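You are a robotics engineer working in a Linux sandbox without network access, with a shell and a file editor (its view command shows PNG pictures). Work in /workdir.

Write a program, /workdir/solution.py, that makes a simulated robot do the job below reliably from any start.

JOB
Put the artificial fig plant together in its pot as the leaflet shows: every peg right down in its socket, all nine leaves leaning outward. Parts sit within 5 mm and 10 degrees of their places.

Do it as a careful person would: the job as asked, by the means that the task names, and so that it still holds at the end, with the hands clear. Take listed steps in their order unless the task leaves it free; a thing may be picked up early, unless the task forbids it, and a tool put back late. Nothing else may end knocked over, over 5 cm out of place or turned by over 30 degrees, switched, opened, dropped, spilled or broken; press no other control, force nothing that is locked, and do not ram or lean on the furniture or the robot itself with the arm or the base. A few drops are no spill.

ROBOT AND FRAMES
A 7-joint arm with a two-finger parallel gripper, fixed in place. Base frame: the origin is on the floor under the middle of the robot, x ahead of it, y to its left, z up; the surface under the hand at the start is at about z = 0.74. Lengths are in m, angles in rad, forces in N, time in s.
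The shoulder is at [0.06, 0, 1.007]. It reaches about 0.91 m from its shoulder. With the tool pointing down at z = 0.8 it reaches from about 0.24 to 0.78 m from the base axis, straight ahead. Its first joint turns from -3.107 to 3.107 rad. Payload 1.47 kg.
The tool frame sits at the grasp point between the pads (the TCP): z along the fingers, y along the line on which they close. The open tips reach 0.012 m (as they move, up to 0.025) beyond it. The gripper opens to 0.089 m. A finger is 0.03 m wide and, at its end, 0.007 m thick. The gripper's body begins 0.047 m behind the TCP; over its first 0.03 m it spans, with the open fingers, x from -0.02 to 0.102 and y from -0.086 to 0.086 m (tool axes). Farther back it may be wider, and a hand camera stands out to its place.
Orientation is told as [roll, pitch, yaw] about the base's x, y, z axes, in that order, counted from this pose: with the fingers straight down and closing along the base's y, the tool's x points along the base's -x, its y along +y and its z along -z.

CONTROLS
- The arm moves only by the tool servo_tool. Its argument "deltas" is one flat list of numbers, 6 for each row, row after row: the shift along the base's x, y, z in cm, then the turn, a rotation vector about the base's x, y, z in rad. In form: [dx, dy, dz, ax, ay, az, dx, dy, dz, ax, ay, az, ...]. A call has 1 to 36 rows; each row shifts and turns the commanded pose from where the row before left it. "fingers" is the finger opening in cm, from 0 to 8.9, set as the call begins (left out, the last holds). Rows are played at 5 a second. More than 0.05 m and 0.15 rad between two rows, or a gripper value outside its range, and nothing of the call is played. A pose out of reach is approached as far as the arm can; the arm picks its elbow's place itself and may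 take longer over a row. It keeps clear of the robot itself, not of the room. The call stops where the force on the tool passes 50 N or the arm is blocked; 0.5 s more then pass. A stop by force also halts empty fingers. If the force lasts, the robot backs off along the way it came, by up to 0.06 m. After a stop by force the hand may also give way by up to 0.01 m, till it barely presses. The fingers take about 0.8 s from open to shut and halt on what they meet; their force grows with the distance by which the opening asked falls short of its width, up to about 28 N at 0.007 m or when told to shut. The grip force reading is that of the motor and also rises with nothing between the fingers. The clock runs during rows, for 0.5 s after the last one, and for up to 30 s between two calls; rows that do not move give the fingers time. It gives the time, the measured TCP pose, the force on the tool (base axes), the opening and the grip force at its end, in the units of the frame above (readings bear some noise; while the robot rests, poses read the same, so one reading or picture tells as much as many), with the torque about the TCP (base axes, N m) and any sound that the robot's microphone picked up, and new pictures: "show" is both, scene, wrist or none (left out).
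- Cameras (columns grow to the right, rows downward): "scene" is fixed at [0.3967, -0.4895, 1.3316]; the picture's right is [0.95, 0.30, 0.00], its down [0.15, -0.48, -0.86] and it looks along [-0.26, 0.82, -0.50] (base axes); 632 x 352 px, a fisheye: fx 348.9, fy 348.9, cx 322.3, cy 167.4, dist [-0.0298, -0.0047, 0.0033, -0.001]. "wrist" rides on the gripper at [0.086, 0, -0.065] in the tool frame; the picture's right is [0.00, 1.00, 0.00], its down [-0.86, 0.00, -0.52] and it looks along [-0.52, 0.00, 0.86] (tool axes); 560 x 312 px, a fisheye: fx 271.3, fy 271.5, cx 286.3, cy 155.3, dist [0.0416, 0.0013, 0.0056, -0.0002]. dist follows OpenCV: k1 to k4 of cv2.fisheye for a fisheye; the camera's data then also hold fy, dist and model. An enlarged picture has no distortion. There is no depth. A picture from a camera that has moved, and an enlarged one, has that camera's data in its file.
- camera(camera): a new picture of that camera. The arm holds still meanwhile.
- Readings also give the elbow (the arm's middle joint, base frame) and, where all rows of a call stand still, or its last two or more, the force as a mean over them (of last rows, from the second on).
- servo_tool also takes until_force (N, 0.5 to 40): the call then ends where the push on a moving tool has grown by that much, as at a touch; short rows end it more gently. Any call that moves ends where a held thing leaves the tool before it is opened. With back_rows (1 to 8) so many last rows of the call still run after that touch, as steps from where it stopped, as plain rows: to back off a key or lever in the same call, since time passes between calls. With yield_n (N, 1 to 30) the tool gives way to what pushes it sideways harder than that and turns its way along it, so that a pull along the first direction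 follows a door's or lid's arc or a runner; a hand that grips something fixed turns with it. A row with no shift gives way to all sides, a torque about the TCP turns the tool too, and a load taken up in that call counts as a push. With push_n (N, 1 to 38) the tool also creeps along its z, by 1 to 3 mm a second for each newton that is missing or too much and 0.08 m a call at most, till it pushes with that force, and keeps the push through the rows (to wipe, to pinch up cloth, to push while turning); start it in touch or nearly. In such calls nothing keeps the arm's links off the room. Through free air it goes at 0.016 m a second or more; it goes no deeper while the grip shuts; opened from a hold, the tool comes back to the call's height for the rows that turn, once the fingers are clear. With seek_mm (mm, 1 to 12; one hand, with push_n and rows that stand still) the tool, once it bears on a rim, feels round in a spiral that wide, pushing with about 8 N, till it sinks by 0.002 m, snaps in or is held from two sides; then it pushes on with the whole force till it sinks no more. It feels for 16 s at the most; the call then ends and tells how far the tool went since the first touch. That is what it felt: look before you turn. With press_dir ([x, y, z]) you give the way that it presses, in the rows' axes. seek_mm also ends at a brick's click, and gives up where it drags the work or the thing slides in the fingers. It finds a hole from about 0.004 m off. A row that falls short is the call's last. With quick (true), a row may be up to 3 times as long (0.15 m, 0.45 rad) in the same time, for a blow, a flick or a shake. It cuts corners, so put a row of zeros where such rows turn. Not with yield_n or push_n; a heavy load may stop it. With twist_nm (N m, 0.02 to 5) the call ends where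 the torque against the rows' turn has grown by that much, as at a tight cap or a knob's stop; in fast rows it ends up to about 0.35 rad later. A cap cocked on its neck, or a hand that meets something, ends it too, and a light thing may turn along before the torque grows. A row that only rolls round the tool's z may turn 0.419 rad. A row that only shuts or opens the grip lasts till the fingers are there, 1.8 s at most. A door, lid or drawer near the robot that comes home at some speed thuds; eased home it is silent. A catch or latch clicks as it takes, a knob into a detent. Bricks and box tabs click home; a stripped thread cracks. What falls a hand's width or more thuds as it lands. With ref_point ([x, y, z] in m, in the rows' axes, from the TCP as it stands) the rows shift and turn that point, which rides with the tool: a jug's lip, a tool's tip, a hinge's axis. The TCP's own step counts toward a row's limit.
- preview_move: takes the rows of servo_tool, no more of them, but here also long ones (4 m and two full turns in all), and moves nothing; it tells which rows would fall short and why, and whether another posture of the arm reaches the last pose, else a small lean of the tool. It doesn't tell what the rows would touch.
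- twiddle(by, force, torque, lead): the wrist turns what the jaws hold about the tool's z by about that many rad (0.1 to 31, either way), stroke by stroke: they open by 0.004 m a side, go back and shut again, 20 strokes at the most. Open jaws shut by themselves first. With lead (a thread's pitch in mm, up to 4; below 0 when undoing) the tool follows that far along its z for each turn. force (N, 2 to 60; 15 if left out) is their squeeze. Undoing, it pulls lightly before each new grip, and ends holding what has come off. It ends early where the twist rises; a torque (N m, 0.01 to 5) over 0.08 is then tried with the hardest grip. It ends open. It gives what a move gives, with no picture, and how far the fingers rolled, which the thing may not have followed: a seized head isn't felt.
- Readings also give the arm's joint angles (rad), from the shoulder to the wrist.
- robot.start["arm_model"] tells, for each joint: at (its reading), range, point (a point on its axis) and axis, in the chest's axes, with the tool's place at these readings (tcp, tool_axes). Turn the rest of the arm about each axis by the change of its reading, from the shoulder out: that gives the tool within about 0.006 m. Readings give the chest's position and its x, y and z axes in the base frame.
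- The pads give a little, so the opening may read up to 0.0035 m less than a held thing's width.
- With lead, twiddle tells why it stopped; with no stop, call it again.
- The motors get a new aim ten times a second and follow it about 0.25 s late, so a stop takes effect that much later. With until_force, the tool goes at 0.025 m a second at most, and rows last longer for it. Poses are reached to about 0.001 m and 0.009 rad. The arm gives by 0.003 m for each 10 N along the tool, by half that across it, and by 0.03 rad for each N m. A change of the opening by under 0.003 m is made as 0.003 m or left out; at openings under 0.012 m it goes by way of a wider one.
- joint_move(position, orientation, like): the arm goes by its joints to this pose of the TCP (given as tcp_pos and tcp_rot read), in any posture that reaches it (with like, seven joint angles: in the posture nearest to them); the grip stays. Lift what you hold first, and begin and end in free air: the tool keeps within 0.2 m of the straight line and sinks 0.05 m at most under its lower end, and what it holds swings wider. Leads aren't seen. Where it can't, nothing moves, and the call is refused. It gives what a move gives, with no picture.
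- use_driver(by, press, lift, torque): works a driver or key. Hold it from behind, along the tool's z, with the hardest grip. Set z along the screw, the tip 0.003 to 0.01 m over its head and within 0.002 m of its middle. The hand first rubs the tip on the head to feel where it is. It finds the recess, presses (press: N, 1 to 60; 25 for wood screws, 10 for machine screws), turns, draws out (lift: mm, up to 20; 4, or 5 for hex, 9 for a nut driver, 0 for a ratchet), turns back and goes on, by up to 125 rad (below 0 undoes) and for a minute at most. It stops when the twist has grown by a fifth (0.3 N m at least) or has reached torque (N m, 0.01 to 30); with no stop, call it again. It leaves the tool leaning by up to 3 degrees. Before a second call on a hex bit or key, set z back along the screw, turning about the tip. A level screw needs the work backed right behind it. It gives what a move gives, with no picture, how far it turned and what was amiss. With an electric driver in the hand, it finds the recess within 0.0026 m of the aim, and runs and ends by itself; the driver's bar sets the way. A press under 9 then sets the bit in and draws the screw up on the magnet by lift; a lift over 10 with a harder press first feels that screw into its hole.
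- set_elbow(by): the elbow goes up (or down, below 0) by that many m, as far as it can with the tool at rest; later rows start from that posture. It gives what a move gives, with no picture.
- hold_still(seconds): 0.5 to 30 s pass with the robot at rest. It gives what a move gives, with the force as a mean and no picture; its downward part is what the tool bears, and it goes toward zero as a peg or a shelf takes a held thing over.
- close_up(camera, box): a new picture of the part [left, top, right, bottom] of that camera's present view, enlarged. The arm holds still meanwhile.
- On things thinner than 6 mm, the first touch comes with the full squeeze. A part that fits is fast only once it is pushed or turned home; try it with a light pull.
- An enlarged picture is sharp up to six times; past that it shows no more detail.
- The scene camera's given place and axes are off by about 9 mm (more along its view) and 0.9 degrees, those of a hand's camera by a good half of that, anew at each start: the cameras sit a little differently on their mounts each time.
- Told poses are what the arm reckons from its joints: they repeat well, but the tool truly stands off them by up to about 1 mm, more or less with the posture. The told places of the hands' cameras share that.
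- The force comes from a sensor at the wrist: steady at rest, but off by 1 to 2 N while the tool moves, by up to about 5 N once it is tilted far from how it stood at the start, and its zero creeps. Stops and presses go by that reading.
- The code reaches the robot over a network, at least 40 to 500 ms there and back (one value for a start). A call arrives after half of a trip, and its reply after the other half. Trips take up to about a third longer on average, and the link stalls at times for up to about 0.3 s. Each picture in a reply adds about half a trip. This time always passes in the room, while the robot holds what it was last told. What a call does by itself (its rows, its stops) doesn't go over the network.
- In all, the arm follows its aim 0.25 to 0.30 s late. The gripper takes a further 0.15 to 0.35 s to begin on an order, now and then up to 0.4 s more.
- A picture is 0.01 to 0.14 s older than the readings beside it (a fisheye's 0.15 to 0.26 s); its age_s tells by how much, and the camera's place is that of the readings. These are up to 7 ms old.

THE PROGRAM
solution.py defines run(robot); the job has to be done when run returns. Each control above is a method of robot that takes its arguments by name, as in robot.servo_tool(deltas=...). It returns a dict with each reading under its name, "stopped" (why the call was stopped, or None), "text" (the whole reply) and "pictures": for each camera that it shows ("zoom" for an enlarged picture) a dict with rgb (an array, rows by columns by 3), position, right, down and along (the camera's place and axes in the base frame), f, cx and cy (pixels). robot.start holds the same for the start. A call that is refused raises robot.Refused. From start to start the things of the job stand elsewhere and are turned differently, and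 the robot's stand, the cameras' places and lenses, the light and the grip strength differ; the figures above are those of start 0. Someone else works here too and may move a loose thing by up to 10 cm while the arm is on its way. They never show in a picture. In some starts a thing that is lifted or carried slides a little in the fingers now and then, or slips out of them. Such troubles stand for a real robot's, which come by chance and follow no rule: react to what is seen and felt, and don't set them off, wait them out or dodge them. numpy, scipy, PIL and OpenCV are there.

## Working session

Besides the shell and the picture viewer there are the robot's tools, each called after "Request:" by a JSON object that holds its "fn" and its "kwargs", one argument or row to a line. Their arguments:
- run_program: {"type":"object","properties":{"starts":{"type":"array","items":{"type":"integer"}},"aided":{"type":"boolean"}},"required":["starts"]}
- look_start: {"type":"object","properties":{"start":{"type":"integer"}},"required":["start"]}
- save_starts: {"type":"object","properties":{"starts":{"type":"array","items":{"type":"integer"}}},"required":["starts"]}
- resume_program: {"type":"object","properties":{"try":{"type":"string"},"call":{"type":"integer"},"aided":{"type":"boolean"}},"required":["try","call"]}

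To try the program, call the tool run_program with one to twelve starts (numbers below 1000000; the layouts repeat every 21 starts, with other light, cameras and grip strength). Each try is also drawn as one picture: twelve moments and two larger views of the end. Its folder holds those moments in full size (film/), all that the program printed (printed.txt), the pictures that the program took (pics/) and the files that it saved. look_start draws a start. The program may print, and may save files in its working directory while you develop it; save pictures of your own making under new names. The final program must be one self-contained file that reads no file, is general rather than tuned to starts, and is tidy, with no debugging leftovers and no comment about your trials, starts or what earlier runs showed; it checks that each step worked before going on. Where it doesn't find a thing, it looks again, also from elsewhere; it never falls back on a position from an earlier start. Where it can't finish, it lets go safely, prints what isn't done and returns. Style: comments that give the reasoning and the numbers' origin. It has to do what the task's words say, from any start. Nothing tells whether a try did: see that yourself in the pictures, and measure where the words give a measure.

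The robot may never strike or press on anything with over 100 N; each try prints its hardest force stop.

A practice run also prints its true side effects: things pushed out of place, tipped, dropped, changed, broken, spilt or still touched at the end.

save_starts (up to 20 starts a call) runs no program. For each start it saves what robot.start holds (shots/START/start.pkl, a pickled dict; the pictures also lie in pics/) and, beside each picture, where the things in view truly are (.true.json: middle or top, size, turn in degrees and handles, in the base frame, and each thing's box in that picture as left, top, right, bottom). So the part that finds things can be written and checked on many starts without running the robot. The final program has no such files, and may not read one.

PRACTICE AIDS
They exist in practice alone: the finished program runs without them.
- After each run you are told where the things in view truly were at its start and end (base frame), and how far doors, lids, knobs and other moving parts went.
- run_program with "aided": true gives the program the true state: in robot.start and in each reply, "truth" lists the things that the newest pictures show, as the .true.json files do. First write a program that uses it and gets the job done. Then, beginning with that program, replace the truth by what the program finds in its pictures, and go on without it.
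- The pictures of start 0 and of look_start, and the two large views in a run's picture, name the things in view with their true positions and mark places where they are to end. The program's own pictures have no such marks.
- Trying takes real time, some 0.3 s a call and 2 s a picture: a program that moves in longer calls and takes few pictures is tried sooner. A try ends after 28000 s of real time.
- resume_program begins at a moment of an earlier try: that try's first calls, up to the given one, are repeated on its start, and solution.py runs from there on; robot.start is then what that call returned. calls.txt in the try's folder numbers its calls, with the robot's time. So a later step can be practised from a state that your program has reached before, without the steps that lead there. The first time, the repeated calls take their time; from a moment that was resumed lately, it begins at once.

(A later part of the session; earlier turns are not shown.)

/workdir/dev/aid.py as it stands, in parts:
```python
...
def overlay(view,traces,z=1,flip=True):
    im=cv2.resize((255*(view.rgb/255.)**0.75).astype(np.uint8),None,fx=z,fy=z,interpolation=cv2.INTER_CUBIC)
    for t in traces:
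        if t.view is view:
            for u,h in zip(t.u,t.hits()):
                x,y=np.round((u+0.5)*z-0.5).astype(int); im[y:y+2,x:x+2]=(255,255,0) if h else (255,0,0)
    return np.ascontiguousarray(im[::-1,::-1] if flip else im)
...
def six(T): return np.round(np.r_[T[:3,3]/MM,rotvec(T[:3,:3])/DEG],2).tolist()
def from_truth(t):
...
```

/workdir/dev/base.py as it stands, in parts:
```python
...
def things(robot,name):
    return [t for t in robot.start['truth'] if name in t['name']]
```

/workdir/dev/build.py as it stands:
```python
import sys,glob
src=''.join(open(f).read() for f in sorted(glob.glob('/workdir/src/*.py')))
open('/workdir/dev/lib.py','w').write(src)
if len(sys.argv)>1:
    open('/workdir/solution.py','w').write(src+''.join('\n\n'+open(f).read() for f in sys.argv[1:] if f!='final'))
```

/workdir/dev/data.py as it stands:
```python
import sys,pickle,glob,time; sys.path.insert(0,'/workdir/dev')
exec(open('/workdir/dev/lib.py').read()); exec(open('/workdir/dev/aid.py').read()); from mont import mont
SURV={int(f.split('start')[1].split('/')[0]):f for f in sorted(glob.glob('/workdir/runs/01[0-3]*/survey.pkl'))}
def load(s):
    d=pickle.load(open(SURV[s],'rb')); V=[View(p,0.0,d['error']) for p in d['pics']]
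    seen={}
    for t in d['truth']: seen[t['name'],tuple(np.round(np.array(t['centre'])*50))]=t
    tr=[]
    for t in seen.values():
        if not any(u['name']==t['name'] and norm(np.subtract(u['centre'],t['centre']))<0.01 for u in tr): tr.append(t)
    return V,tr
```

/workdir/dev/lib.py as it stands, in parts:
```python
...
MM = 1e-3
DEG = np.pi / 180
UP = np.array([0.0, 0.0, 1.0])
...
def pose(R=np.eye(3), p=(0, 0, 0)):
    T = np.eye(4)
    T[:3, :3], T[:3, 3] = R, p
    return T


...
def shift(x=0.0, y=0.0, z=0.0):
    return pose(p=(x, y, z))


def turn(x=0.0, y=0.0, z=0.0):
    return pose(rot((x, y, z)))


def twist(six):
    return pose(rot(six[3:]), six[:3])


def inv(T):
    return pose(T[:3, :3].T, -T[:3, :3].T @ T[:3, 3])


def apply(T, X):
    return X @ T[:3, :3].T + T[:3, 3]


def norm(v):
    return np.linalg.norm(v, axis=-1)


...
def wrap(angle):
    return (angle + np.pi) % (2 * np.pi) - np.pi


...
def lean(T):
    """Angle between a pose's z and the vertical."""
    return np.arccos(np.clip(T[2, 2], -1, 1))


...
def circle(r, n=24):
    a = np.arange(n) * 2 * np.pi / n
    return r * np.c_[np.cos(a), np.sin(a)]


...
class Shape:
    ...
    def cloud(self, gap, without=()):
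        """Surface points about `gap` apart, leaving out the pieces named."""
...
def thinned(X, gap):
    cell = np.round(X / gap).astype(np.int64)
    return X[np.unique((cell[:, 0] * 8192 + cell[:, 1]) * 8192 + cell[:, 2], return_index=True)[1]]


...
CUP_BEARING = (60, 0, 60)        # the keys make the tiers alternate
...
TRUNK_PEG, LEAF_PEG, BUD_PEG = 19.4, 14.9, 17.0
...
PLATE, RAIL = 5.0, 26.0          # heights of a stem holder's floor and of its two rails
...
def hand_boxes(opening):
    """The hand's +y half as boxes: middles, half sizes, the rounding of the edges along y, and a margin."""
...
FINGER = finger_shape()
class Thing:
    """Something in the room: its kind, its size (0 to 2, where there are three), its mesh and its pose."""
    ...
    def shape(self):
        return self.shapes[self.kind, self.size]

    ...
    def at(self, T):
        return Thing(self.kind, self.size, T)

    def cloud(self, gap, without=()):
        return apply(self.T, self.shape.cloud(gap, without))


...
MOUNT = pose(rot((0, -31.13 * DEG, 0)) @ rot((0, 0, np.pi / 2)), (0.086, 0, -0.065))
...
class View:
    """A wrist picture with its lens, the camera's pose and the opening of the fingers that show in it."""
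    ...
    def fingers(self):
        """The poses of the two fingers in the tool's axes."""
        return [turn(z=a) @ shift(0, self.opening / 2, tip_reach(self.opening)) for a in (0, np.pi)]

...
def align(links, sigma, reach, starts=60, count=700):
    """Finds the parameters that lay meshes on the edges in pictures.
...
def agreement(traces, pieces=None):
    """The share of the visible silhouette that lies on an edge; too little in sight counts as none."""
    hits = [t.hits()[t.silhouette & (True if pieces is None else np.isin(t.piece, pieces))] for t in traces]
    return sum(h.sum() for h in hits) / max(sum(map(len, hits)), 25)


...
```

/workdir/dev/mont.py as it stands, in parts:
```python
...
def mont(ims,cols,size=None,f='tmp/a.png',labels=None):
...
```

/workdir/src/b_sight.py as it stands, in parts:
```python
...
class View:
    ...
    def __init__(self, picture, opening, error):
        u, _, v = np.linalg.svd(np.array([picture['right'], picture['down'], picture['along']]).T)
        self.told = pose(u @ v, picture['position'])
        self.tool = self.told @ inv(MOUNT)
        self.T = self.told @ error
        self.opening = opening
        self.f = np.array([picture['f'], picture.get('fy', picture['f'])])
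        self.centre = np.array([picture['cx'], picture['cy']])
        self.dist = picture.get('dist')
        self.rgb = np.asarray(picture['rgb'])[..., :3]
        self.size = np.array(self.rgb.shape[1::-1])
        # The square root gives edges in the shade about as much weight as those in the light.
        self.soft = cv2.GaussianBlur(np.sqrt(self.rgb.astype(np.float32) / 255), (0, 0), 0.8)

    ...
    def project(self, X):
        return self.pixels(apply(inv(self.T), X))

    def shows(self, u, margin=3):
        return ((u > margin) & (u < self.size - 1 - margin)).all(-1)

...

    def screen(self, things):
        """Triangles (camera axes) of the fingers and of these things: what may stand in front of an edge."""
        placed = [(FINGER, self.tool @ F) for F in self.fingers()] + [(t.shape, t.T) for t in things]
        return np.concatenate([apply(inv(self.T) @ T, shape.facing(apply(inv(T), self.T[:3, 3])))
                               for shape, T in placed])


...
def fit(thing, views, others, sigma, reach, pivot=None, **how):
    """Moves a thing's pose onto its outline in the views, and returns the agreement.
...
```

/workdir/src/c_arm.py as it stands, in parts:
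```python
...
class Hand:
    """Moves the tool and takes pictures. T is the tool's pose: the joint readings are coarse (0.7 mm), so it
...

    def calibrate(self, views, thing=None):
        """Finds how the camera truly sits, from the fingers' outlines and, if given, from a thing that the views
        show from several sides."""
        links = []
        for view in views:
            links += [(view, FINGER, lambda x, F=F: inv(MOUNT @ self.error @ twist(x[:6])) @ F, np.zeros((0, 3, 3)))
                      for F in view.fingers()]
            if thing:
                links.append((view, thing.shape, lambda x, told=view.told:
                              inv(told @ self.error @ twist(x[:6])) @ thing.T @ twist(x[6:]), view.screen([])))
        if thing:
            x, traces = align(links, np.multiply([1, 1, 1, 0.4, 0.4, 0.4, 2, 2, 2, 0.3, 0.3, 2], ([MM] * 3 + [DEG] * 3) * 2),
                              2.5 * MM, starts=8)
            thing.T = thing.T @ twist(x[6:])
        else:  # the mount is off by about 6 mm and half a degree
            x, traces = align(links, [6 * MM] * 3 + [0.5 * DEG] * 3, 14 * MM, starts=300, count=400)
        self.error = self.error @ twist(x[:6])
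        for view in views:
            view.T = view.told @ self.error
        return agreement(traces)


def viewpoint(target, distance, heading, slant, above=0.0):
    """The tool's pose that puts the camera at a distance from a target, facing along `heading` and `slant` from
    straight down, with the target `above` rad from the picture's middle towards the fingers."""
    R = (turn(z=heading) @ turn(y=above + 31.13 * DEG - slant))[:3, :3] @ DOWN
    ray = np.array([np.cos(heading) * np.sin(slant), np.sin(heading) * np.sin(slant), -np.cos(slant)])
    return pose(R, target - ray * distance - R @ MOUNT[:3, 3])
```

```bash
cd /workdir && cat > src/e_find.py <<'E'


# ---------------------------------------------------------------- finding things
# Each picture is sorted into colour classes, and the pictures are cast back into a grid over the table. A thing
# shows there as a patch of its own shape; its mesh is slid over the grid, and the best places are then checked
# against the edges in the pictures.

COLOUR = dict(leaf='green', bud='green', trunk='brown', gravel='black', pot='pale', holder='wood', leaflet='pale')
LYING = (41, 52, 62)  # degrees by which the three leaves lean when they rest on peg and blade; from their meshes


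def bluish(rgb):
    """The table top is the only blue thing of any size."""
    r, g, b = np.moveaxis(rgb.astype(float), -1, 0)
    return (b > 1.08 * r) & (g < 1.05 * b) & (b > 40)


def classes(view, white):
    """How well each pixel fits each class, from 0 to 1. Colours count relative to the table's (`white`), which
    takes out the camera's cast; the bounds lie half way between the values measured on the things."""
    r, g, b = np.moveaxis(np.log((cv2.GaussianBlur(view.rgb.astype(np.float32), (0, 0), 0.8) + 2) / white), -1, 0)
    warm, green, bright = r - b, g - (r + b) / 2, (r + g + b) / 3

    def over(value, bound, soft):
        return np.clip((value - bound) / (2 * soft) + 0.5, 0, 1)

    leafy, woody = over(green, 0.2, 0.08), over(warm, 0.55, 0.1)
    grey = over(warm, 0.17, 0.07) * (1 - woody) * (1 - leafy)
    return dict(green=leafy, table=1 - over(warm, 0.17, 0.07), wood=woody * (1 - leafy),
                brown=over(warm, 0.45, 0.1) * (1 - leafy) * over(-bright, 0.5, 0.35),
                black=grey * over(-bright, 0.75, 0.15), pale=grey * over(bright, -0.65, 0.15))


class Grid:
    """For each cell over a stretch of table and each class, the share of the views that see that class there."""

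    def __init__(self, views, white, names, low, high, cell, table):
        self.low, self.cell = np.asarray(low, float), cell
        self.count = nx, ny, nz = np.ceil((high - self.low) / cell).astype(int)
        ground = self.low[:2] + cell * np.stack(np.meshgrid(np.arange(nx), np.arange(ny)), -1)
        sums = np.zeros((nz, ny, nx, len(names) + 1), np.float32)
        for view in views:
            eye, found = view.T[:3, 3], classes(view, white)
            image = np.stack([found[name] for name in names] + [np.ones(view.rgb.shape[:2])], -1).astype(np.float32)
            image[view.handed()] = 0
            u = view.project(np.dstack([ground, np.full((ny, nx), table)])).astype(np.float32)
            near = (1 / (((ground - eye[:2]) ** 2).sum(2) + (eye[2] - table) ** 2)).astype(np.float32)
            flat = cv2.remap(image, u[..., 0], u[..., 1], cv2.INTER_LINEAR) * near[..., None] ** 1.5
            cx, cy = (eye[:2] - self.low[:2]) / cell
            for k, z in enumerate(self.low[2] + cell * np.arange(nz)):
                s = (eye[2] - z) / (eye[2] - table)  # a higher layer is the table's picture shrunk towards the eye
                if s > 0.15:
                    sums[k] += cv2.warpAffine(flat, np.array([[s, 0, cx - s * cx], [0, s, cy - s * cy]]), (nx, ny))
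        # A view from 0.4 m weighs 16. The 6 keeps what only one view shows from counting in full.
        self.share = {name: sums[..., k] / (sums[..., -1] + 6) for k, name in enumerate(names)}

    def places(self, cells):
        """The x and y of cells given as rows and columns."""
        return self.low[:2] + self.cell * np.asarray(cells)[:, ::-1]

    def score(self, name, poses, points, weights):
        X = (points @ poses[:, :3, :3].transpose(0, 2, 1) + poses[:, None, :3, 3] - self.low) / self.cell
        return ndimage.map_coordinates(self.share[name], X.T[::-1], order=1).T @ weights


def attitudes(thing):
    """The ways in which a thing may rest: its tilt, and the height of its lowest point above the table."""
    if thing.kind == 'leaf':  # in a holder; on peg and blade, maybe across a rail; on its back
        tilts = [LYING[thing.size] + d for d in (-14, 0, 14)] + [-140, -122]
        return [(turn(y=4 * DEG), [RAIL - LEAF_PEG])] + [
            (turn(x=roll * DEG) @ turn(y=tilt * DEG), [0, 12, RAIL]) for tilt in tilts for roll in (-22, 0, 22)]
    if thing.kind == 'trunk':  # on its peg; on two cups with peg or top; on its top
        between_cups = turn(z=-(CUP_BEARING[thing.size] + 60) * DEG)
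        return [(turn(y=tilt * DEG) @ between_cups, [0, 8, RAIL]) for tilt in (0, 65, 85, 128, 180)]
    if thing.kind == 'bud':
        return [(np.eye(4), [0, RAIL - BUD_PEG]), (turn(y=88 * DEG), [0, 8, RAIL])]
    return [(np.eye(4), [0, 8, RAIL] if thing.kind == 'gravel' else [0])]


def stencil(thing, tilt, gap, count=70):
    """Points on a thing, weighing 1 in all, and points `gap` beside it that weigh -1 (in the thing's axes)."""
    random = np.random.default_rng(0)
    dense = apply(tilt, thing.shape.cloud(gap / 2))
    inside = dense[random.permutation(len(dense))[:count]]
    beside = (dense[:, None] + np.c_[circle(gap, 6), np.zeros(6)]).reshape(-1, 3)
    squeeze = (1, 1, 0.4)  # the views are from above, so they tell heights less well
    beside = thinned(beside[cKDTree(dense * squeeze).query(beside * squeeze)[0] > 0.7 * gap], gap / 2)
    beside = beside[random.permutation(len(beside))[:count]]
    return (apply(inv(tilt), np.r_[inside, beside]),
            np.r_[np.full(len(inside), 1 / len(inside)), np.full(len(beside), -1 / len(beside))])


def guesses(grid, thing, table, count=40):
    """Poses at which a thing's shape shows in a grid, as things with a score."""
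    name, gap = COLOUR[thing.kind], 1.8 * grid.cell
    share, (nx, ny, _) = grid.share[name], grid.count
    cells = np.argwhere(ndimage.maximum_filter(share.max(0), 3)[::2, ::2] > 0.45) * 2
    turns = np.arange(0, 1 if thing.kind in ('pot', 'gravel') else 360, 15 if thing.shape.radius < 0.1 else 6) * DEG
    random, found = np.random.default_rng(0), []
    for tilt, heights in attitudes(thing) if len(cells) else []:
        points, weights = stencil(thing, tilt, gap)
        centred = tilt @ pose(p=-points[weights > 0].mean(0))
        floor = table - apply(centred, thing.shape.corners)[:, 2].min()
        tries = [shift(z=floor + height * MM) @ turn(z=a) @ centred for height in heights for a in turns]
        scores = []
        for T in tries:
            steps = np.round((apply(T, points) - UP * grid.low[2]) / grid.cell).astype(int) @ (1, nx, nx * ny)
            scores.append(share.take((cells @ (nx, 1))[:, None] + steps, mode='clip') @ weights)
        for k in np.argsort(-np.max(scores, 1))[:len(tries)]:
            peaks = [i for i in np.argsort(-scores[k])[:24] if scores[k][i] > 0.12]
            for i in peaks:
                found.append((scores[k][i], shift(*grid.places(cells[i:i + 1])[0]) @ tries[k], tilt))
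    # The best of each neighbourhood and heading is shaken into place by ever smaller random steps.
    kept = []
    for score, T, tilt in sorted(found, key=lambda f: -f[0]):
        if len(kept) < count and all(not alike(thing.at(T), other, 4 * gap) for other in kept):
            kept.append(thing.at(T))
            kept[-1].tilt = tilt
    free = np.array([1, 1, 1, 1, 1, 1] if thing.kind in ('leaf', 'trunk') else [1, 1, 0.3, 0, 0, 1])
    for guess in kept:
        points, weights = stencil(thing, guess.tilt, gap, 160)
        for size in np.geomspace(1, 0.15, 14):
            steps = random.normal(size=(24, 6)) * free * size * grid.cell
            steps[0] = 0
            poses = np.tile(guess.T, (len(steps), 1, 1))
            R = Rotation.from_rotvec(steps[:, 3:] * 1.5 / thing.shape.radius).as_matrix()
            poses[:, :3, :3] = R @ guess.T[:3, :3]
            poses[:, :3, 3] = guess.middle + steps[:, :3] + R @ (guess.T[:3, 3] - guess.middle)
            scores = grid.score(name, poses, points, weights)
            guess.T, guess.score = poses[scores.argmax()], scores.max()
    return kept


def alike(a, b, within):
    """Whether two things of one kind lie in nearly the same way, allowing for their symmetry."""
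    if a.size != b.size or norm(a.middle - b.middle) > within:
        return False
    order = dict(leaf=1, trunk=3, holder=1, leaflet=2).get(a.kind, 24)
    R = a.T[:3, :3].T @ b.T[:3, :3]
    spin = wrap(order * np.arctan2(R[1, 0] - R[0, 1], R[0, 0] + R[1, 1])) / order
    return np.hypot(np.arccos(np.clip(R[2, 2], -1, 1)), spin) * a.shape.radius < within


def shared(a, b, within):
    """The share of a's surface that lies near b's."""
    if norm(a.middle - b.middle) > a.shape.radius + b.shape.radius:
        return 0.0
    return (cKDTree(b.cloud(7 * MM)).query(a.cloud(7 * MM))[0] < within).mean()


def best_views(thing, views, count):
    """The views that show most of a thing, and largest."""
    def worth(view):
        X = thing.cloud(max(0.012, thing.shape.radius / 6))
        u = view.project(X)
        u = u[view.shows(u)].astype(int)
        return (~view.handed()[u[:, 1], u[:, 0]]).sum() / len(X) / norm(thing.middle - view.T[:3, 3])

    worths = np.array([worth(view) for view in views])
    return [views[k] for k in np.argsort(-worths)[:count] if worths[k] > 0.3 * worths.max()]


def settle(thing, views, others, reach, **how):
    """Fits a loose thing that may be about `reach` from where it is thought to be."""
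    d = reach / 2 / MM
    a = min(d * MM / thing.shape.radius * 1.5 / DEG, 8)
    sigma = [d, d, d, a, a, a] if thing.kind in ('leaf', 'trunk', 'bud') else [d, d, min(d, 2), 0.3, 0.3, a]
    return fit(thing, views, others, sigma, reach, **how)


def recognise(grid, views, wanted, known, table):
    """Finds as many as it can of the wanted things (kinds and sizes, one entry for each), best first."""
    wanted, found = list(wanted), []
    pool = [g for kind, size in dict.fromkeys(wanted) for g in guesses(grid, Thing(kind, size), table)]
    pool = [g for g in sorted(pool, key=lambda g: -g.score) if g.score > 0.15]
    taken = [t for t in known if t.kind != 'holder']
    while wanted:
        pool = [g for g in pool if (g.kind, g.size) in wanted and all(shared(g, t, 8 * MM) < 0.45 for t in taken)]
        taken = []
        if not pool:
            break
        rivals = []
        for g in pool:
            if len(rivals) < 5 and g.score > 0.6 * pool[0].score and shared(g, pool[0], 3 * grid.cell) > 0.4:
                if not any(g.kind == r.kind and alike(g, r, 2 * grid.cell) for r in rivals):
                    rivals.append(g)
        pool = [g for g in pool if not any(g.kind == r.kind and alike(g, r, 2 * grid.cell) for r in rivals)]
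        for g in rivals:
            g.agreement = settle(g, best_views(g, views, 4), known + found, 2 * grid.cell, starts=16, count=200)
        best = max(rivals, key=lambda g: g.agreement + 0.3 * g.score)
        LOG(best.name, best.middle.round(3), [(g.name[:8], round(g.score, 2), round(g.agreement, 2)) for g in rivals])
        if best.agreement > 0.55:
            wanted.remove((best.kind, best.size))
            found.append(best)
            taken = [best]
    return found
E
python - <<'E'
s=open('/workdir/src/b_sight.py').read()
s=s.replace('''    def screen(self, things):''','''    def handed(self):
        """Which pixels the fingers and their links may cover."""
        if self.cover is None:
            self.cover = np.zeros(self.rgb.shape[:2], np.uint8)
            signs = np.array([(x, y, z) for x in (-1, 1) for y in (-1, 1) for z in (-1, 1)])
            for middle, half, rounding, _ in list(zip(*hand_boxes(self.opening)))[:7]:
                for side in (-1, 1):
                    corners = (middle + signs * (half + rounding * np.array([1, 0, 1]) + 1.5 * MM)) * (1, side, 1)
                    cv2.fillConvexPoly(self.cover, cv2.convexHull(self.project(apply(self.tool, corners)).astype(np.int32)), 1)
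        return self.cover > 0

    def screen(self, things):''')
s=s.replace("        self.opening = opening\n","        self.opening, self.cover = opening, None\n")
open('/workdir/src/b_sight.py','w').write(s)
E
python dev/build.py
cat > tmp/g2.py <<'E'
exec(open('dev/data.py').read())
VERB=len(sys.argv)>2
def LOG(*a):
    if VERB: print('   ',*a)
def scan(V):
    P=np.concatenate([v.rgb[::4,::4].reshape(-1,3) for v in V]); white=np.median(P[bluish(P)],0).astype(np.float32)+2
    t0=time.time(); g=Grid(V,white,['table','wood','pale'],(-0.5,-1.1,0.74),(1.25,1.25,1.02),0.01,0.74)
    lab,n=ndimage.label(ndimage.binary_opening(g.share['table'][0]>0.4,iterations=2)); xy=g.places(np.argwhere(lab==np.bincount(lab.ravel())[1:].argmax()+1))
    hull=cv2.convexHull((xy/MM).astype(np.float32))
    m=np.zeros(lab.shape,np.uint8); cv2.fillConvexPoly(m,((hull[:,0]*MM-g.low[:2])/g.cell).round().astype(np.int32),1); m=ndimage.binary_dilation(m,iterations=4)
    for k in g.share: g.share[k]*=m
    t1=time.time(); th=recognise(g,V,[('leaflet',None),('pot',None)],[],0.74); th+=recognise(g,V,[('holder',None)]*2,th,0.74)
    t2=time.time(); f=Grid(V,white,['green','brown','black'],np.r_[xy.min(0)-0.06,0.724],np.r_[xy.max(0)+0.06,0.87],0.004,0.74); t3=time.time()
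    th+=recognise(f,V,[('leaf',k) for k in range(3)]*3+[('bud',None)],th,0.74); t4=time.time()
    th+=recognise(f,V,[('trunk',k) for k in range(3)]+[('gravel',None)],th,0.74)
    print('times',np.diff([t0,t1,t2,t3,t4,time.time()]).round(1)); return th,g,f,hull
for s in eval(sys.argv[1]):
    V,tr=load(s); th,g,f,hull=scan(V); out=[]
    for t in tr:
        c=[x for x in th if all(w in t['name'].split() for w in x.name.split())]
        if not c: out.append('MISSING '+t['name']+str(t['centre'])); continue
        x=min(c,key=lambda x:norm(x.middle-t['centre'])); e=norm(x.middle-t['centre'])/MM; tl=lean(x.T)/DEG-t['tilt']
        out.append('%s%s %.0f/%.0f/%.2f'%('!!! ' if e>(5 if x.kind!='trunk' else 14) or abs(tl)>6 else '',''.join(w[:2] for w in x.name.split()),e,tl,x.agreement))
    print(s,len(th),'; '.join(out),flush=True)
    pickle.dump(([(x.kind,x.size,x.T) for x in th],hull),open('tmp/found%d.pkl'%s,'wb'))
    if VERB:
        ims=[(255*np.stack([a.share[k].max(0) if k!='table' else a.share[k][0] for k in ks],-1).clip(0,1)).astype(np.uint8)[::-1] for a,ks in ((g,('wood','pale','table')),(f,('brown','green','black')))]
        mont(ims,2,700)
E
python tmp/g2.py "[23]" v
```

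```text
    pot [ 0.558 -0.101  0.784] [('pot', np.float64(0.42), np.float64(0.84))]
    holder [0.536 0.298 0.752] [('holder', np.float64(0.76), np.float64(0.45)), ('holder', np.float64(0.76), np.float64(0.68)), ('holder', np.float64(0.51), np.float64(0.24)), ('holder', np.float64(0.51), np.float64(0.18)), ('holder', np.float64(0.5), np.float64(0.21))]
    holder [ 0.513 -0.397  0.748] [('holder', np.float64(0.67), np.float64(0.69)), ('holder', np.float64(0.66), np.float64(0.45)), ('holder', np.float64(0.51), np.float64(0.34)), ('holder', np.float64(0.48), np.float64(0.18)), ('holder', np.float64(0.47), np.float64(0.29))]
    small leaf [ 0.456 -0.395  0.756] [('small le', np.float64(0.71), np.float64(0.8)), ('small le', np.float64(0.69), np.float64(0.83)), ('small le', np.float64(0.69), np.float64(0.82)), ('small le', np.float64(0.61), np.float64(0.56)), ('small le', np.float64(0.59), np.float64(0.53))]
    small leaf [ 0.51  -0.26   0.746] [('small le', np.float64(0.71), np.float64(0.81)), ('small le', np.float64(0.64), np.float64(0.61)), ('small le', np.float64(0.61), np.float64(0.56)), ('small le', np.float64(0.61), np.float64(0.62)), ('medium l', np.float64(0.59), np.float64(0.46))]
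    large leaf [0.687 0.078 0.74 ] [('large le', np.float64(0.7), np.float64(0.9)), ('large le', np.float64(0.7), np.float64(0.9)), ('large le', np.float64(0.67), np.float64(0.83)), ('large le', np.float64(0.62), np.float64(0.76)), ('large le', np.float64(0.61), np.float64(0.83))]
    medium leaf [ 0.605 -0.294  0.753] [('medium l', np.float64(0.69), np.float64(0.91)), ('medium l', np.float64(0.62), np.float64(0.87)), ('medium l', np.float64(0.57), np.float64(0.5)), ('medium l', np.float64(0.55), np.float64(0.5)), ('medium l', np.float64(0.54), np.float64(0.67))]
    large leaf [0.639 0.27  0.792] [('large le', np.float64(0.67), np.float64(0.84)), ('medium l', np.float64(0.51), np.float64(0.44)), ('large le', np.float64(0.48), np.float64(0.91)), ('small le', np.float64(0.44), np.float64(0.58))]
    small leaf [ 0.33  -0.333  0.739] [('small le', np.float64(0.66), np.float64(0.85)), ('small le', np.float64(0.6), np.float64(0.62)), ('small le', np.float64(0.6), np.float64(0.59)), ('small le', np.float64(0.56), np.float64(0.6)), ('medium l', np.float64(0.47), np.float64(0.49))]
    large leaf [0.684 0.074 0.769] [('large le', np.float64(0.61), np.float64(0.53)), ('medium l', np.float64(0.48), np.float64(0.41)), ('medium l', np.float64(0.4), np.float64(0.48))]
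    large leaf [0.71  0.369 0.738] [('large le', np.float64(0.6), np.float64(0.75)), ('large le', np.float64(0.54), np.float64(0.76)), ('medium l', np.float64(0.49), np.float64(0.5)), ('large le', np.float64(0.48), np.float64(0.39)), ('medium l', np.float64(0.46), np.float64(0.42))]
    medium leaf [ 0.604 -0.402  0.795] [('medium l', np.float64(0.59), np.float64(0.94)), ('medium l', np.float64(0.54), np.float64(0.93))]
    bud [ 0.412 -0.406  0.757] [('medium l', np.float64(0.54), np.float64(0.44)), ('medium l', np.float64(0.51), np.float64(0.42)), ('bud', np.float64(0.35), np.float64(0.53))]
    medium leaf [ 0.641 -0.522  0.743] [('medium l', np.float64(0.53), np.float64(0.74)), ('bud', np.float64(0.4), np.float64(0.57)), ('bud', np.float64(0.38), np.float64(0.51)), ('bud', np.float64(0.36), np.float64(0.48))]
    bud [ 0.435 -0.491  0.783] [('bud', np.float64(0.44), np.float64(0.78)), ('bud', np.float64(0.35), np.float64(0.43))]
    gravel bed [ 0.369 -0.152  0.746] [('gravel b', np.float64(0.48), np.float64(0.91)), ('gravel b', np.float64(0.39), np.float64(0.52))]
    long trunk [0.326 0.361 0.778] [('long tru', np.float64(0.39), np.float64(0.74)), ('long tru', np.float64(0.37), np.float64(0.77)), ('long tru', np.float64(0.32), np.float64(0.52)), ('long tru', np.float64(0.32), np.float64(0.41)), ('medium t', np.float64(0.31), np.float64(0.52))]
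    medium trunk [0.462 0.098 0.776] [('short tr', np.float64(0.37), np.float64(0.51)), ('short tr', np.float64(0.36), np.float64(0.48)), ('medium t', np.float64(0.35), np.float64(0.74)), ('medium t', np.float64(0.35), np.float64(0.55)), ('short tr', np.float64(0.35), np.float64(0.47))]
    short trunk [0.542 0.419 0.775] [('short tr', np.float64(0.32), np.float64(0.56)), ('short tr', np.float64(0.3), np.float64(0.46)), ('short tr', np.float64(0.29), np.float64(0.68)), ('short tr', np.float64(0.26), np.float64(0.54)), ('short tr', np.float64(0.26), np.float64(0.47))]
times [0.3 1.3 0.5 4.9 2.6]
23 17 po 1/0/0.84; grbe 3/0/0.91; lotr 5/0/0.77; lale 4/-1/0.90; lale 5/-0/0.91; !!! lale 10/-3/0.75; metr 2/1/0.74; mele 5/-0/0.91; !!! mele 6/1/0.94; !!! mele 5/3/0.74; shtr 10/1/0.68; smle 2/2/0.81; !!! smle 6/-0/0.85; smle 2/1/0.83; bu 1/2/0.78; !!! ho 5/0/0.69; ho 4/0/0.68; MISSING leaflet[0.798, -0.247, 0.873]
```

View /workdir/tmp/a.png

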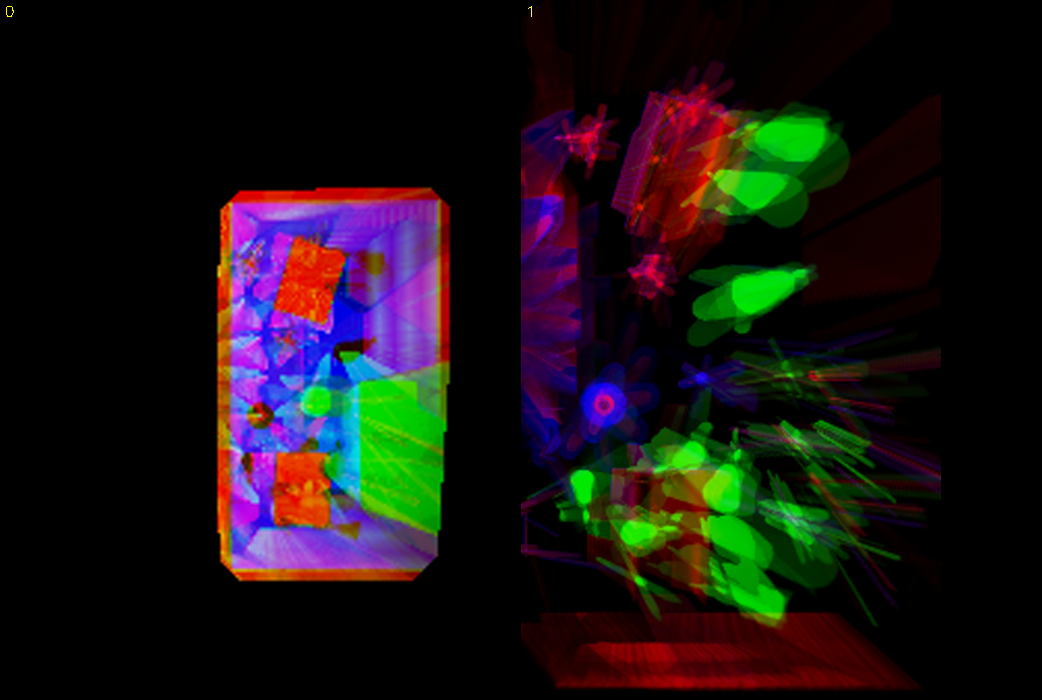

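```bash
cd /workdir && python - <<'E'
s=open('src/e_find.py').read()
s=s.replace("""    inside = dense[random""","""    if thing.kind == 'leaflet':  # it hides what is behind it, so only its footprint stands out
        dense = dense * (1, 1, 0)
    inside = dense[random""")
open('src/e_find.py','w').write(s)
s=open('tmp/g2.py').read()
s=s.replace("out.append('%s%s %.0f/%.0f/%.2f'%('!!! ' if e>(5 if x.kind!='trunk' else 14) or abs(tl)>6 else '',''.join(w[:2] for w in x.name.split()),e,tl,x.agreement))",
"dz.append(x.middle[2]-t['centre'][2]); ag.append(x.agreement)\n        if e>(7 if x.kind!='trunk' else 14) or abs(tl)>6 or x.agreement<0.66 or x.kind=='leaflet': out.append('%s %.0f/%.0f/%.2f'%(x.name,e,tl,x.agreement))").replace("out=[]","out=[]; dz=[]; ag=[]").replace("print(s,len(th),","print(s,len(th),'dz %.1f ag %.2f'%(np.median(dz)/MM,np.median(ag)),").replace("print('times',","LOG('times',")
open('tmp/g2.py','w').write(s)
E
python dev/build.py; export OMP_NUM_THREADS=1 OPENBLAS_NUM_THREADS=1; (python tmp/g2.py "[24,26,31,33,34,35,36,37,38]" > tmp/o1 2>&1 & python tmp/g2.py "[40,21,22,23,25,27,28,29,30]" > tmp/o2 2>&1; wait); cat tmp/o1 tmp/o2
```

```text
24 18 dz -1.0 ag 0.93 
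26 18 dz -1.2 ag 0.72 long trunk 16/0/0.63; medium trunk 2/0/0.62; short trunk 15/169/0.56; small leaf 2/2/0.65; leaflet 1/0/0.66
31 18 dz 0.1 ag 0.91 long trunk 17/0/0.85; bud 9/5/0.71; leaflet 3/0/0.82
33 14 dz -0.6 ag 0.64 pot 3/0/0.63; MISSING long trunk piece[0.598, 0.041, 0.787]; large leaf 3/1/0.65; large leaf 7/-0/0.60; large leaf 8/1/0.65; MISSING medium trunk piece[0.362, 0.442, 0.777]; medium leaf 4/1/0.64; medium leaf 5/-0/0.59; medium leaf 5/7/0.57; MISSING short trunk piece[0.394, 0.14, 0.774]; small leaf 5/4/0.63; small leaf 5/1/0.57; bud 4/3/0.64; holder 5/0/0.65; holder 558/0/0.65; leaflet 3/0/0.63
34 15 dz -3.0 ag 0.64 pot 3/0/0.60; gravel bed 6/0/0.62; MISSING long trunk piece[0.529, 0.2, 0.782]; large leaf 10/-0/0.74; medium trunk 252/124/0.56; medium leaf 4/3/0.58; medium leaf 141/-38/0.58; short trunk 2/9/0.61; small leaf 6/-1/0.58; small leaf 0/0/0.63; small leaf 9/-1/0.68; bud 190/92/0.71; holder 3/0/0.64; holder 649/0/0.64; leaflet 6/0/0.86
35 18 dz -0.8 ag 0.85 leaflet 5/0/0.69
36 18 dz -1.9 ag 0.92 leaflet 54/0/0.56
37 18 dz -2.4 ag 0.80 large leaf 8/2/0.74; medium leaf 115/51/0.80; holder 2/0/0.58; leaflet 3/0/0.63
38 18 dz 0.7 ag 0.67 pot 5/0/0.65; medium trunk 12/1/0.57; medium leaf 1/-0/0.56; short trunk 3/1/0.64; small leaf 3/1/0.62; holder 5/0/0.59; medium leaf 182/-6/0.56; holder 3/0/0.65; leaflet 7/0/0.73
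40 17 dz -1.0 ag 0.67 pot 2/0/0.65; long trunk 19/0/0.67; large leaf 4/-0/0.62; MISSING medium trunk piece[0.44, 0.245, 0.782]; medium leaf 194/2/0.73; short trunk 11/0/0.60; holder 1/0/0.63; holder 3/0/0.58; leaflet 6/0/0.67
21 18 dz -0.4 ag 0.89 long trunk 14/0/0.85; leaflet 2/0/0.68
22 18 dz -0.8 ag 0.79 long trunk 13/0/0.64; medium trunk 13/1/0.66; short trunk 11/1/0.60; leaflet 8/0/0.58
23 18 dz -3.3 ag 0.80 large leaf 10/-3/0.75; leaflet 28/0/0.75
25 17 dz -1.6 ag 0.62 pot 4/0/0.60; gravel bed 3/0/0.61; long trunk 2/1/0.62; MISSING medium trunk piece[0.754, 0.403, 0.777]; medium leaf 3/0/0.63; medium leaf 3/2/0.62; medium leaf 2/-0/0.64; short trunk 11/1/0.58; small leaf 2/1/0.62; small leaf 1/-1/0.58; bud 3/3/0.62; holder 3/0/0.59; holder 1/0/0.63; leaflet 53/0/0.69
27 16 dz -1.3 ag 0.61 pot 4/0/0.57; gravel bed 4/0/0.61; MISSING long trunk piece[0.388, 0.425, 0.782]; large leaf 3/1/0.61; medium trunk 16/1/0.58; medium leaf 3/3/0.56; medium leaf 4/-0/0.58; MISSING short trunk piece[0.393, 0.064, 0.774]; small leaf 4/1/0.63; small leaf 4/3/0.59; holder 4/0/0.60; holder 4/0/0.61; leaflet 21/0/0.62
28 16 dz -0.7 ag 0.68 pot 4/0/0.60; long trunk 14/2/0.62; MISSING medium trunk piece[0.571, 0.409, 0.782]; medium leaf 143/7/0.67; short trunk 12/1/0.58; small leaf 4/-6/0.70; holder 29/0/0.66; holder 3/0/0.56; leaflet 25/0/0.67
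29 18 dz -1.4 ag 0.79 short trunk 3/1/0.61; holder 4/0/0.56; leaflet 53/0/0.61
30 17 dz -1.2 ag 0.69 pot 3/0/0.64; long trunk 15/0/0.67; MISSING medium trunk piece[0.327, 0.455, 0.777]; medium leaf 3/0/0.64; medium leaf 171/0/0.64; short trunk 13/1/0.65; small leaf 2/-0/0.61; holder 1/0/0.56; leaflet 4/0/0.69
```

```bash
cd /workdir && python - <<'E'
s=open('src/c_arm.py').read()
a=s.index('    def calibrate'); b=s.index('def viewpoint')
s=s[:a]+'''    def calibrate(self, views, sights=(), reach=14 * MM):
        """Finds how the camera truly sits, from the fingers' outlines in the views and from upright things seen
        from several sides. sights: (thing, its views)."""
        links = [(view, FINGER, lambda x, F=F: inv(MOUNT @ self.error @ twist(x[:6])) @ F, np.zeros((0, 3, 3)))
                 for view in views for F in view.fingers()]
        for k, (thing, its_views) in enumerate(sights, 1):
            links += [(view, thing.shape, lambda x, told=view.told, T=thing.T, k=k:
                       inv(told @ self.error @ twist(x[:6])) @ T @ twist(x[6 * k:6 * k + 6]), view.screen([]))
                      for view in its_views]
        # The mount is off by about 6 mm and half a degree; the fingers alone leave 2 mm of that.
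        sigma = [2 if sights else 6] * 3 + [0.5] * 3 + [3, 3, 3, 0.1, 0.1, 1] * len(sights)
        x, traces = align(links, np.multiply(sigma, ([MM] * 3 + [DEG] * 3) * (len(sights) + 1)), reach,
                          starts=16 if sights else 300, count=400)
        self.error = self.error @ twist(x[:6])
        for k, (thing, _) in enumerate(sights, 1):
            thing.T = thing.T @ twist(x[6 * k:6 * k + 6])
        return agreement(traces)


'''+s[b:]
open('src/c_arm.py','w').write(s)
s=open('src/e_find.py').read()
s=s.replace("def recognise(grid, views, wanted, known, table):","def recognise(grid, views, wanted, known, table, enough=0.6):").replace("best.agreement > 0.55","best.agreement > enough")
open('src/e_find.py','w').write(s)
s=open('tmp/g2.py').read()
s=s.replace("th=recognise(g,V,[('leaflet',None),('pot',None)],[],0.74); th+=recognise(g,V,[('holder',None)]*2,th,0.74)",
"""th=recognise(g,V,[('pot',None)],[],0.74,0.45); th+=recognise(g,V,[('holder',None)]*2,th,0.74,0.4)
    h=Hand.__new__(Hand); h.error=e0=inv(V[0].told)@V[0].T; st=pickle.load(open(SURV[s],'rb'))['start']; v0=View(st['pictures']['wrist'],st['width'],h.error)
    a=h.calibrate([v0,V[4]],[(t,best_views(t,V,6)) for t in th],6*MM); print(' cal %.2f'%a,six(inv(e0)@h.error),[round(t.T[2,3]/MM-740,1) for t in th])
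    for v in V: v.T=v.told@h.error; v.cover=None
    for t in th: t.agreement=settle(t,best_views(t,V,4),th,2*MM,starts=4)
    th+=recognise(g,V,[('leaflet',None)],th,0.74,0.4)""")
open('tmp/g2.py','w').write(s)
E
python dev/build.py; cat > tmp/rg.sh <<'E'
export OMP_NUM_THREADS=1 OPENBLAS_NUM_THREADS=1; (python tmp/g2.py "[24,26,31,33,34,35,36,37,38]" > tmp/o1 2>&1 & python tmp/g2.py "[40,21,22,23,25,27,28,29,30]" > tmp/o2 2>&1; wait); cat tmp/o1 tmp/o2 | sed 's/np.float64//g'
E
sh tmp/rg.sh
```

```text
 cal 0.78 [-0.31, 0.11, -0.04, 0.07, 0.09, -0.15] [(-0.4), (-2.2), (-1.3)]
24 18 dz -1.4 ag 0.93 long trunk 15/0/0.82
 cal 0.74 [0.31, -0.24, 0.27, -0.23, -0.04, 0.1] [(0.4), (-1.6), (-0.7)]
26 17 dz -0.7 ag 0.90 long trunk 16/0/0.72; MISSING short trunk piece[0.014, 0.73, 0.778]; leaflet 2/0/0.69
 cal 0.79 [-0.2, 0.37, -0.17, 0.21, 0.12, 0.0] [(-1.0), (-1.6), (-1.7)]
31 18 dz -1.7 ag 0.92 long trunk 16/0/0.86; leaflet 2/0/0.81
 cal 0.79 [-0.17, -1.31, 0.53, -0.79, 0.08, 0.05] [(0.8), (-1.4), (-1.3)]
33 17 dz -0.9 ag 0.92 MISSING long trunk piece[0.598, 0.041, 0.787]; medium trunk 14/1/0.72; short trunk 11/0/0.66; leaflet 3/0/0.73
 cal 0.73 [0.3, -1.04, 0.37, -0.62, -0.13, 0.12] [(0.3), (-1.3), (-2.2)]
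34 17 dz -1.0 ag 0.86 long trunk 2/1/0.63; medium trunk 11/0/0.64; medium leaf 145/-41/0.86; small leaf 6/14/0.62; bud 211/89/0.77; leaflet 4/0/0.89
 cal 0.80 [-0.13, 0.09, 0.04, 0.01, 0.05, -0.13] [(0.0), (-1.7), (-1.0)]
35 18 dz -0.8 ag 0.86 leaflet 5/0/0.71
 cal 0.74 [0.5, -0.1, 0.07, -0.08, -0.16, 0.24] [(-0.3), (-1.7), (-2.0)]
36 18 dz -1.1 ag 0.92 leaflet 55/0/0.54
 cal 0.76 [0.56, 0.14, -0.02, 0.09, -0.3, 0.07] [(0.4), (-1.3), (-0.9)]
37 18 dz -0.9 ag 0.92 leaflet 1/0/0.68
 cal 0.77 [-0.58, -0.86, 0.12, -0.41, 0.26, -0.01] [(0.5), (-1.2), (-1.4)]
38 18 dz -0.6 ag 0.86 long trunk 15/0/0.84; medium leaf 180/-7/0.78; leaflet 9/0/0.77
 cal 0.73 [-0.16, -0.66, 0.21, -0.43, -0.04, -0.07] [(0.7), (-1.1), (-1.1)]
40 17 dz -0.8 ag 0.92 long trunk 16/0/0.74; MISSING medium trunk piece[0.44, 0.245, 0.782]; medium leaf 196/2/0.93; leaflet 7/0/0.72
 cal 0.76 [-0.23, -0.26, -0.05, -0.12, 0.15, 0.17] [(-0.4), (-2.0), (-2.5)]
21 18 dz -1.7 ag 0.90 long trunk 15/0/0.87; leaflet 3/0/0.69
 cal 0.74 [0.37, -0.5, 0.16, -0.25, -0.11, 0.17] [(0.5), (-0.8), (-1.2)]
22 18 dz -0.4 ag 0.86 medium leaf 80/-0/0.87; short trunk 12/13/0.62; leaflet 15/0/0.60
 cal 0.75 [1.05, -0.15, 0.27, -0.18, -0.41, 0.22] [(1.2), (-1.0), (-0.8)]
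23 18 dz -0.2 ag 0.91 long trunk 16/0/0.81; large leaf 129/-39/0.96; leaflet 26/0/0.68
 cal 0.73 [-0.29, -0.55, 0.24, -0.35, 0.07, -0.18] [(0.9), (-1.6), (-1.5)]
25 18 dz -1.3 ag 0.87 long trunk 14/1/0.70; bud 4/1/0.63; leaflet 53/0/0.69
 cal 0.77 [-0.29, -0.78, 0.42, -0.51, 0.23, 0.09] [(0.2), (-1.4), (-1.6)]
27 18 dz -1.2 ag 0.89 short trunk 11/1/0.65; holder 2/0/0.64; leaflet 23/0/0.58
 cal 0.72 [0.15, -0.61, 0.3, -0.4, -0.01, 0.11] [(0.9), (-1.7), (-1.1)]
28 16 dz -0.4 ag 0.88 long trunk 14/0/0.76; MISSING medium trunk piece[0.571, 0.409, 0.782]; medium leaf 143/3/0.92; holder 29/0/0.69; leaflet 19/0/0.82
 cal 0.79 [0.06, -0.44, 0.26, -0.31, 0.01, 0.07] [(0.1), (-1.2), (-1.4)]
29 18 dz -1.3 ag 0.89 leaflet 111/0/0.43
 cal 0.74 [-0.05, -0.57, 0.26, -0.34, -0.0, 0.01] [(1.1), (-1.1), (-1.1)]
30 18 dz -0.7 ag 0.89 long trunk 15/0/0.78; medium leaf 172/1/0.90; leaflet 6/0/0.64
```

```bash
cd /workdir && python - <<'E'
s=open('src/e_find.py').read()
s=s.replace("""        best = max(rivals, key=lambda g: g.agreement + 0.3 * g.score)
""","""            if any(shared(g, t, 5 * MM) > 0.45 for t in known + found):  # it has slid onto something found before
                g.agreement = 0
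        best = max(rivals, key=lambda g: g.agreement + 0.3 * g.score)
""")
open('src/e_find.py','w').write(s)
s=open('tmp/g2.py').read()
s=s.replace("e=norm(x.middle-t['centre'])/MM;","e=norm(x.middle-t['centre'])/MM if x.kind!='trunk' or t['tilt']>5 else norm(x.T[:3,3]-from_truth(t).T[:3,3])/MM;").replace("(7 if x.kind!='trunk' else 14)","(5 if x.kind!='trunk' or t['tilt']<5 else 14)")
s=s.replace("return th,g,f,hull","return th,g,f,hull,h.error").replace("th,g,f,hull=","th,g,f,hull,err=").replace("in th],hull)","in th],hull,err)").replace("print(' cal","LOG(' cal")
open('tmp/g2.py','w').write(s)
E
python dev/build.py; sh tmp/rg.sh
cat > tmp/g3.py <<'E'
exec(open('dev/data.py').read())
ims=[]
for s,name in eval(sys.argv[1]):
    V,tr=load(s); th,hull,err=pickle.load(open('tmp/found%d.pkl'%s,'rb')); th=[Thing(*t) for t in th]
    for v in V: v.T=v.told@err
    t=from_truth([t for t in tr if name in t['name']][0]); a=settle(t,best_views(t,V,4),[x for x in th if x.kind!=t.kind],8*MM); print(s,name,a)
    for v in best_views(t,V,4):
        z=1 if t.kind in('leaflet',) else 4; im=overlay(v,t.traces,z,False)
        if z>1: u=(v.project(t.middle)*z).astype(int); im=cv2.getRectSubPix(im,(400,400),(float(u[0]),float(u[1])))
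        ims.append(im[::-1,::-1])
mont(ims,4,420)
E
python tmp/g3.py "[(29,'leaflet'),(23,'leaflet'),(33,'long trunk'),(40,'medium trunk'),(26,'short trunk')]"
```

```text
24 18 dz -1.4 ag 0.93 
26 17 dz -0.7 ag 0.90 MISSING short trunk piece[0.014, 0.73, 0.778]; leaflet 2/0/0.69
31 18 dz -1.7 ag 0.92 leaflet 2/0/0.81
33 17 dz -0.9 ag 0.92 MISSING long trunk piece[0.598, 0.041, 0.787]; short trunk 1/0/0.66; leaflet 3/0/0.73
34 17 dz -1.0 ag 0.86 long trunk 2/1/0.63; medium trunk 2/0/0.64; medium leaf 145/-41/0.86; small leaf 6/14/0.62; bud 211/89/0.77; leaflet 4/0/0.89
35 18 dz -0.8 ag 0.86 leaflet 5/0/0.71
36 18 dz -1.1 ag 0.92 leaflet 55/0/0.54
37 18 dz -0.9 ag 0.92 bud 5/2/0.75; leaflet 1/0/0.68
38 18 dz -0.6 ag 0.86 medium leaf 180/-7/0.78; leaflet 9/0/0.77
40 17 dz -0.8 ag 0.92 MISSING medium trunk piece[0.44, 0.245, 0.782]; medium leaf 196/2/0.93; leaflet 7/0/0.72
21 18 dz -1.7 ag 0.90 bud 6/6/0.77; leaflet 3/0/0.69
22 18 dz -0.4 ag 0.86 medium leaf 80/-0/0.87; short trunk 4/13/0.62; leaflet 15/0/0.60
23 18 dz -0.5 ag 0.91 leaflet 26/0/0.68
25 18 dz -1.3 ag 0.87 bud 4/1/0.63; leaflet 53/0/0.69
27 18 dz -1.2 ag 0.89 short trunk 2/1/0.65; bud 6/1/0.78; holder 2/0/0.64; leaflet 23/0/0.58
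28 16 dz -0.4 ag 0.88 MISSING medium trunk piece[0.571, 0.409, 0.782]; medium leaf 143/3/0.92; holder 29/0/0.69; leaflet 19/0/0.82
29 18 dz -1.3 ag 0.89 leaflet 111/0/0.43
30 18 dz -0.8 ag 0.87 leaflet 6/0/0.64
29 leaflet 0.7422907488986784
23 leaflet 0.7417943107221007
33 long trunk 0.6814882032667876
40 medium trunk 0.7365930599369085
26 short trunk 0.6669470142977292
```

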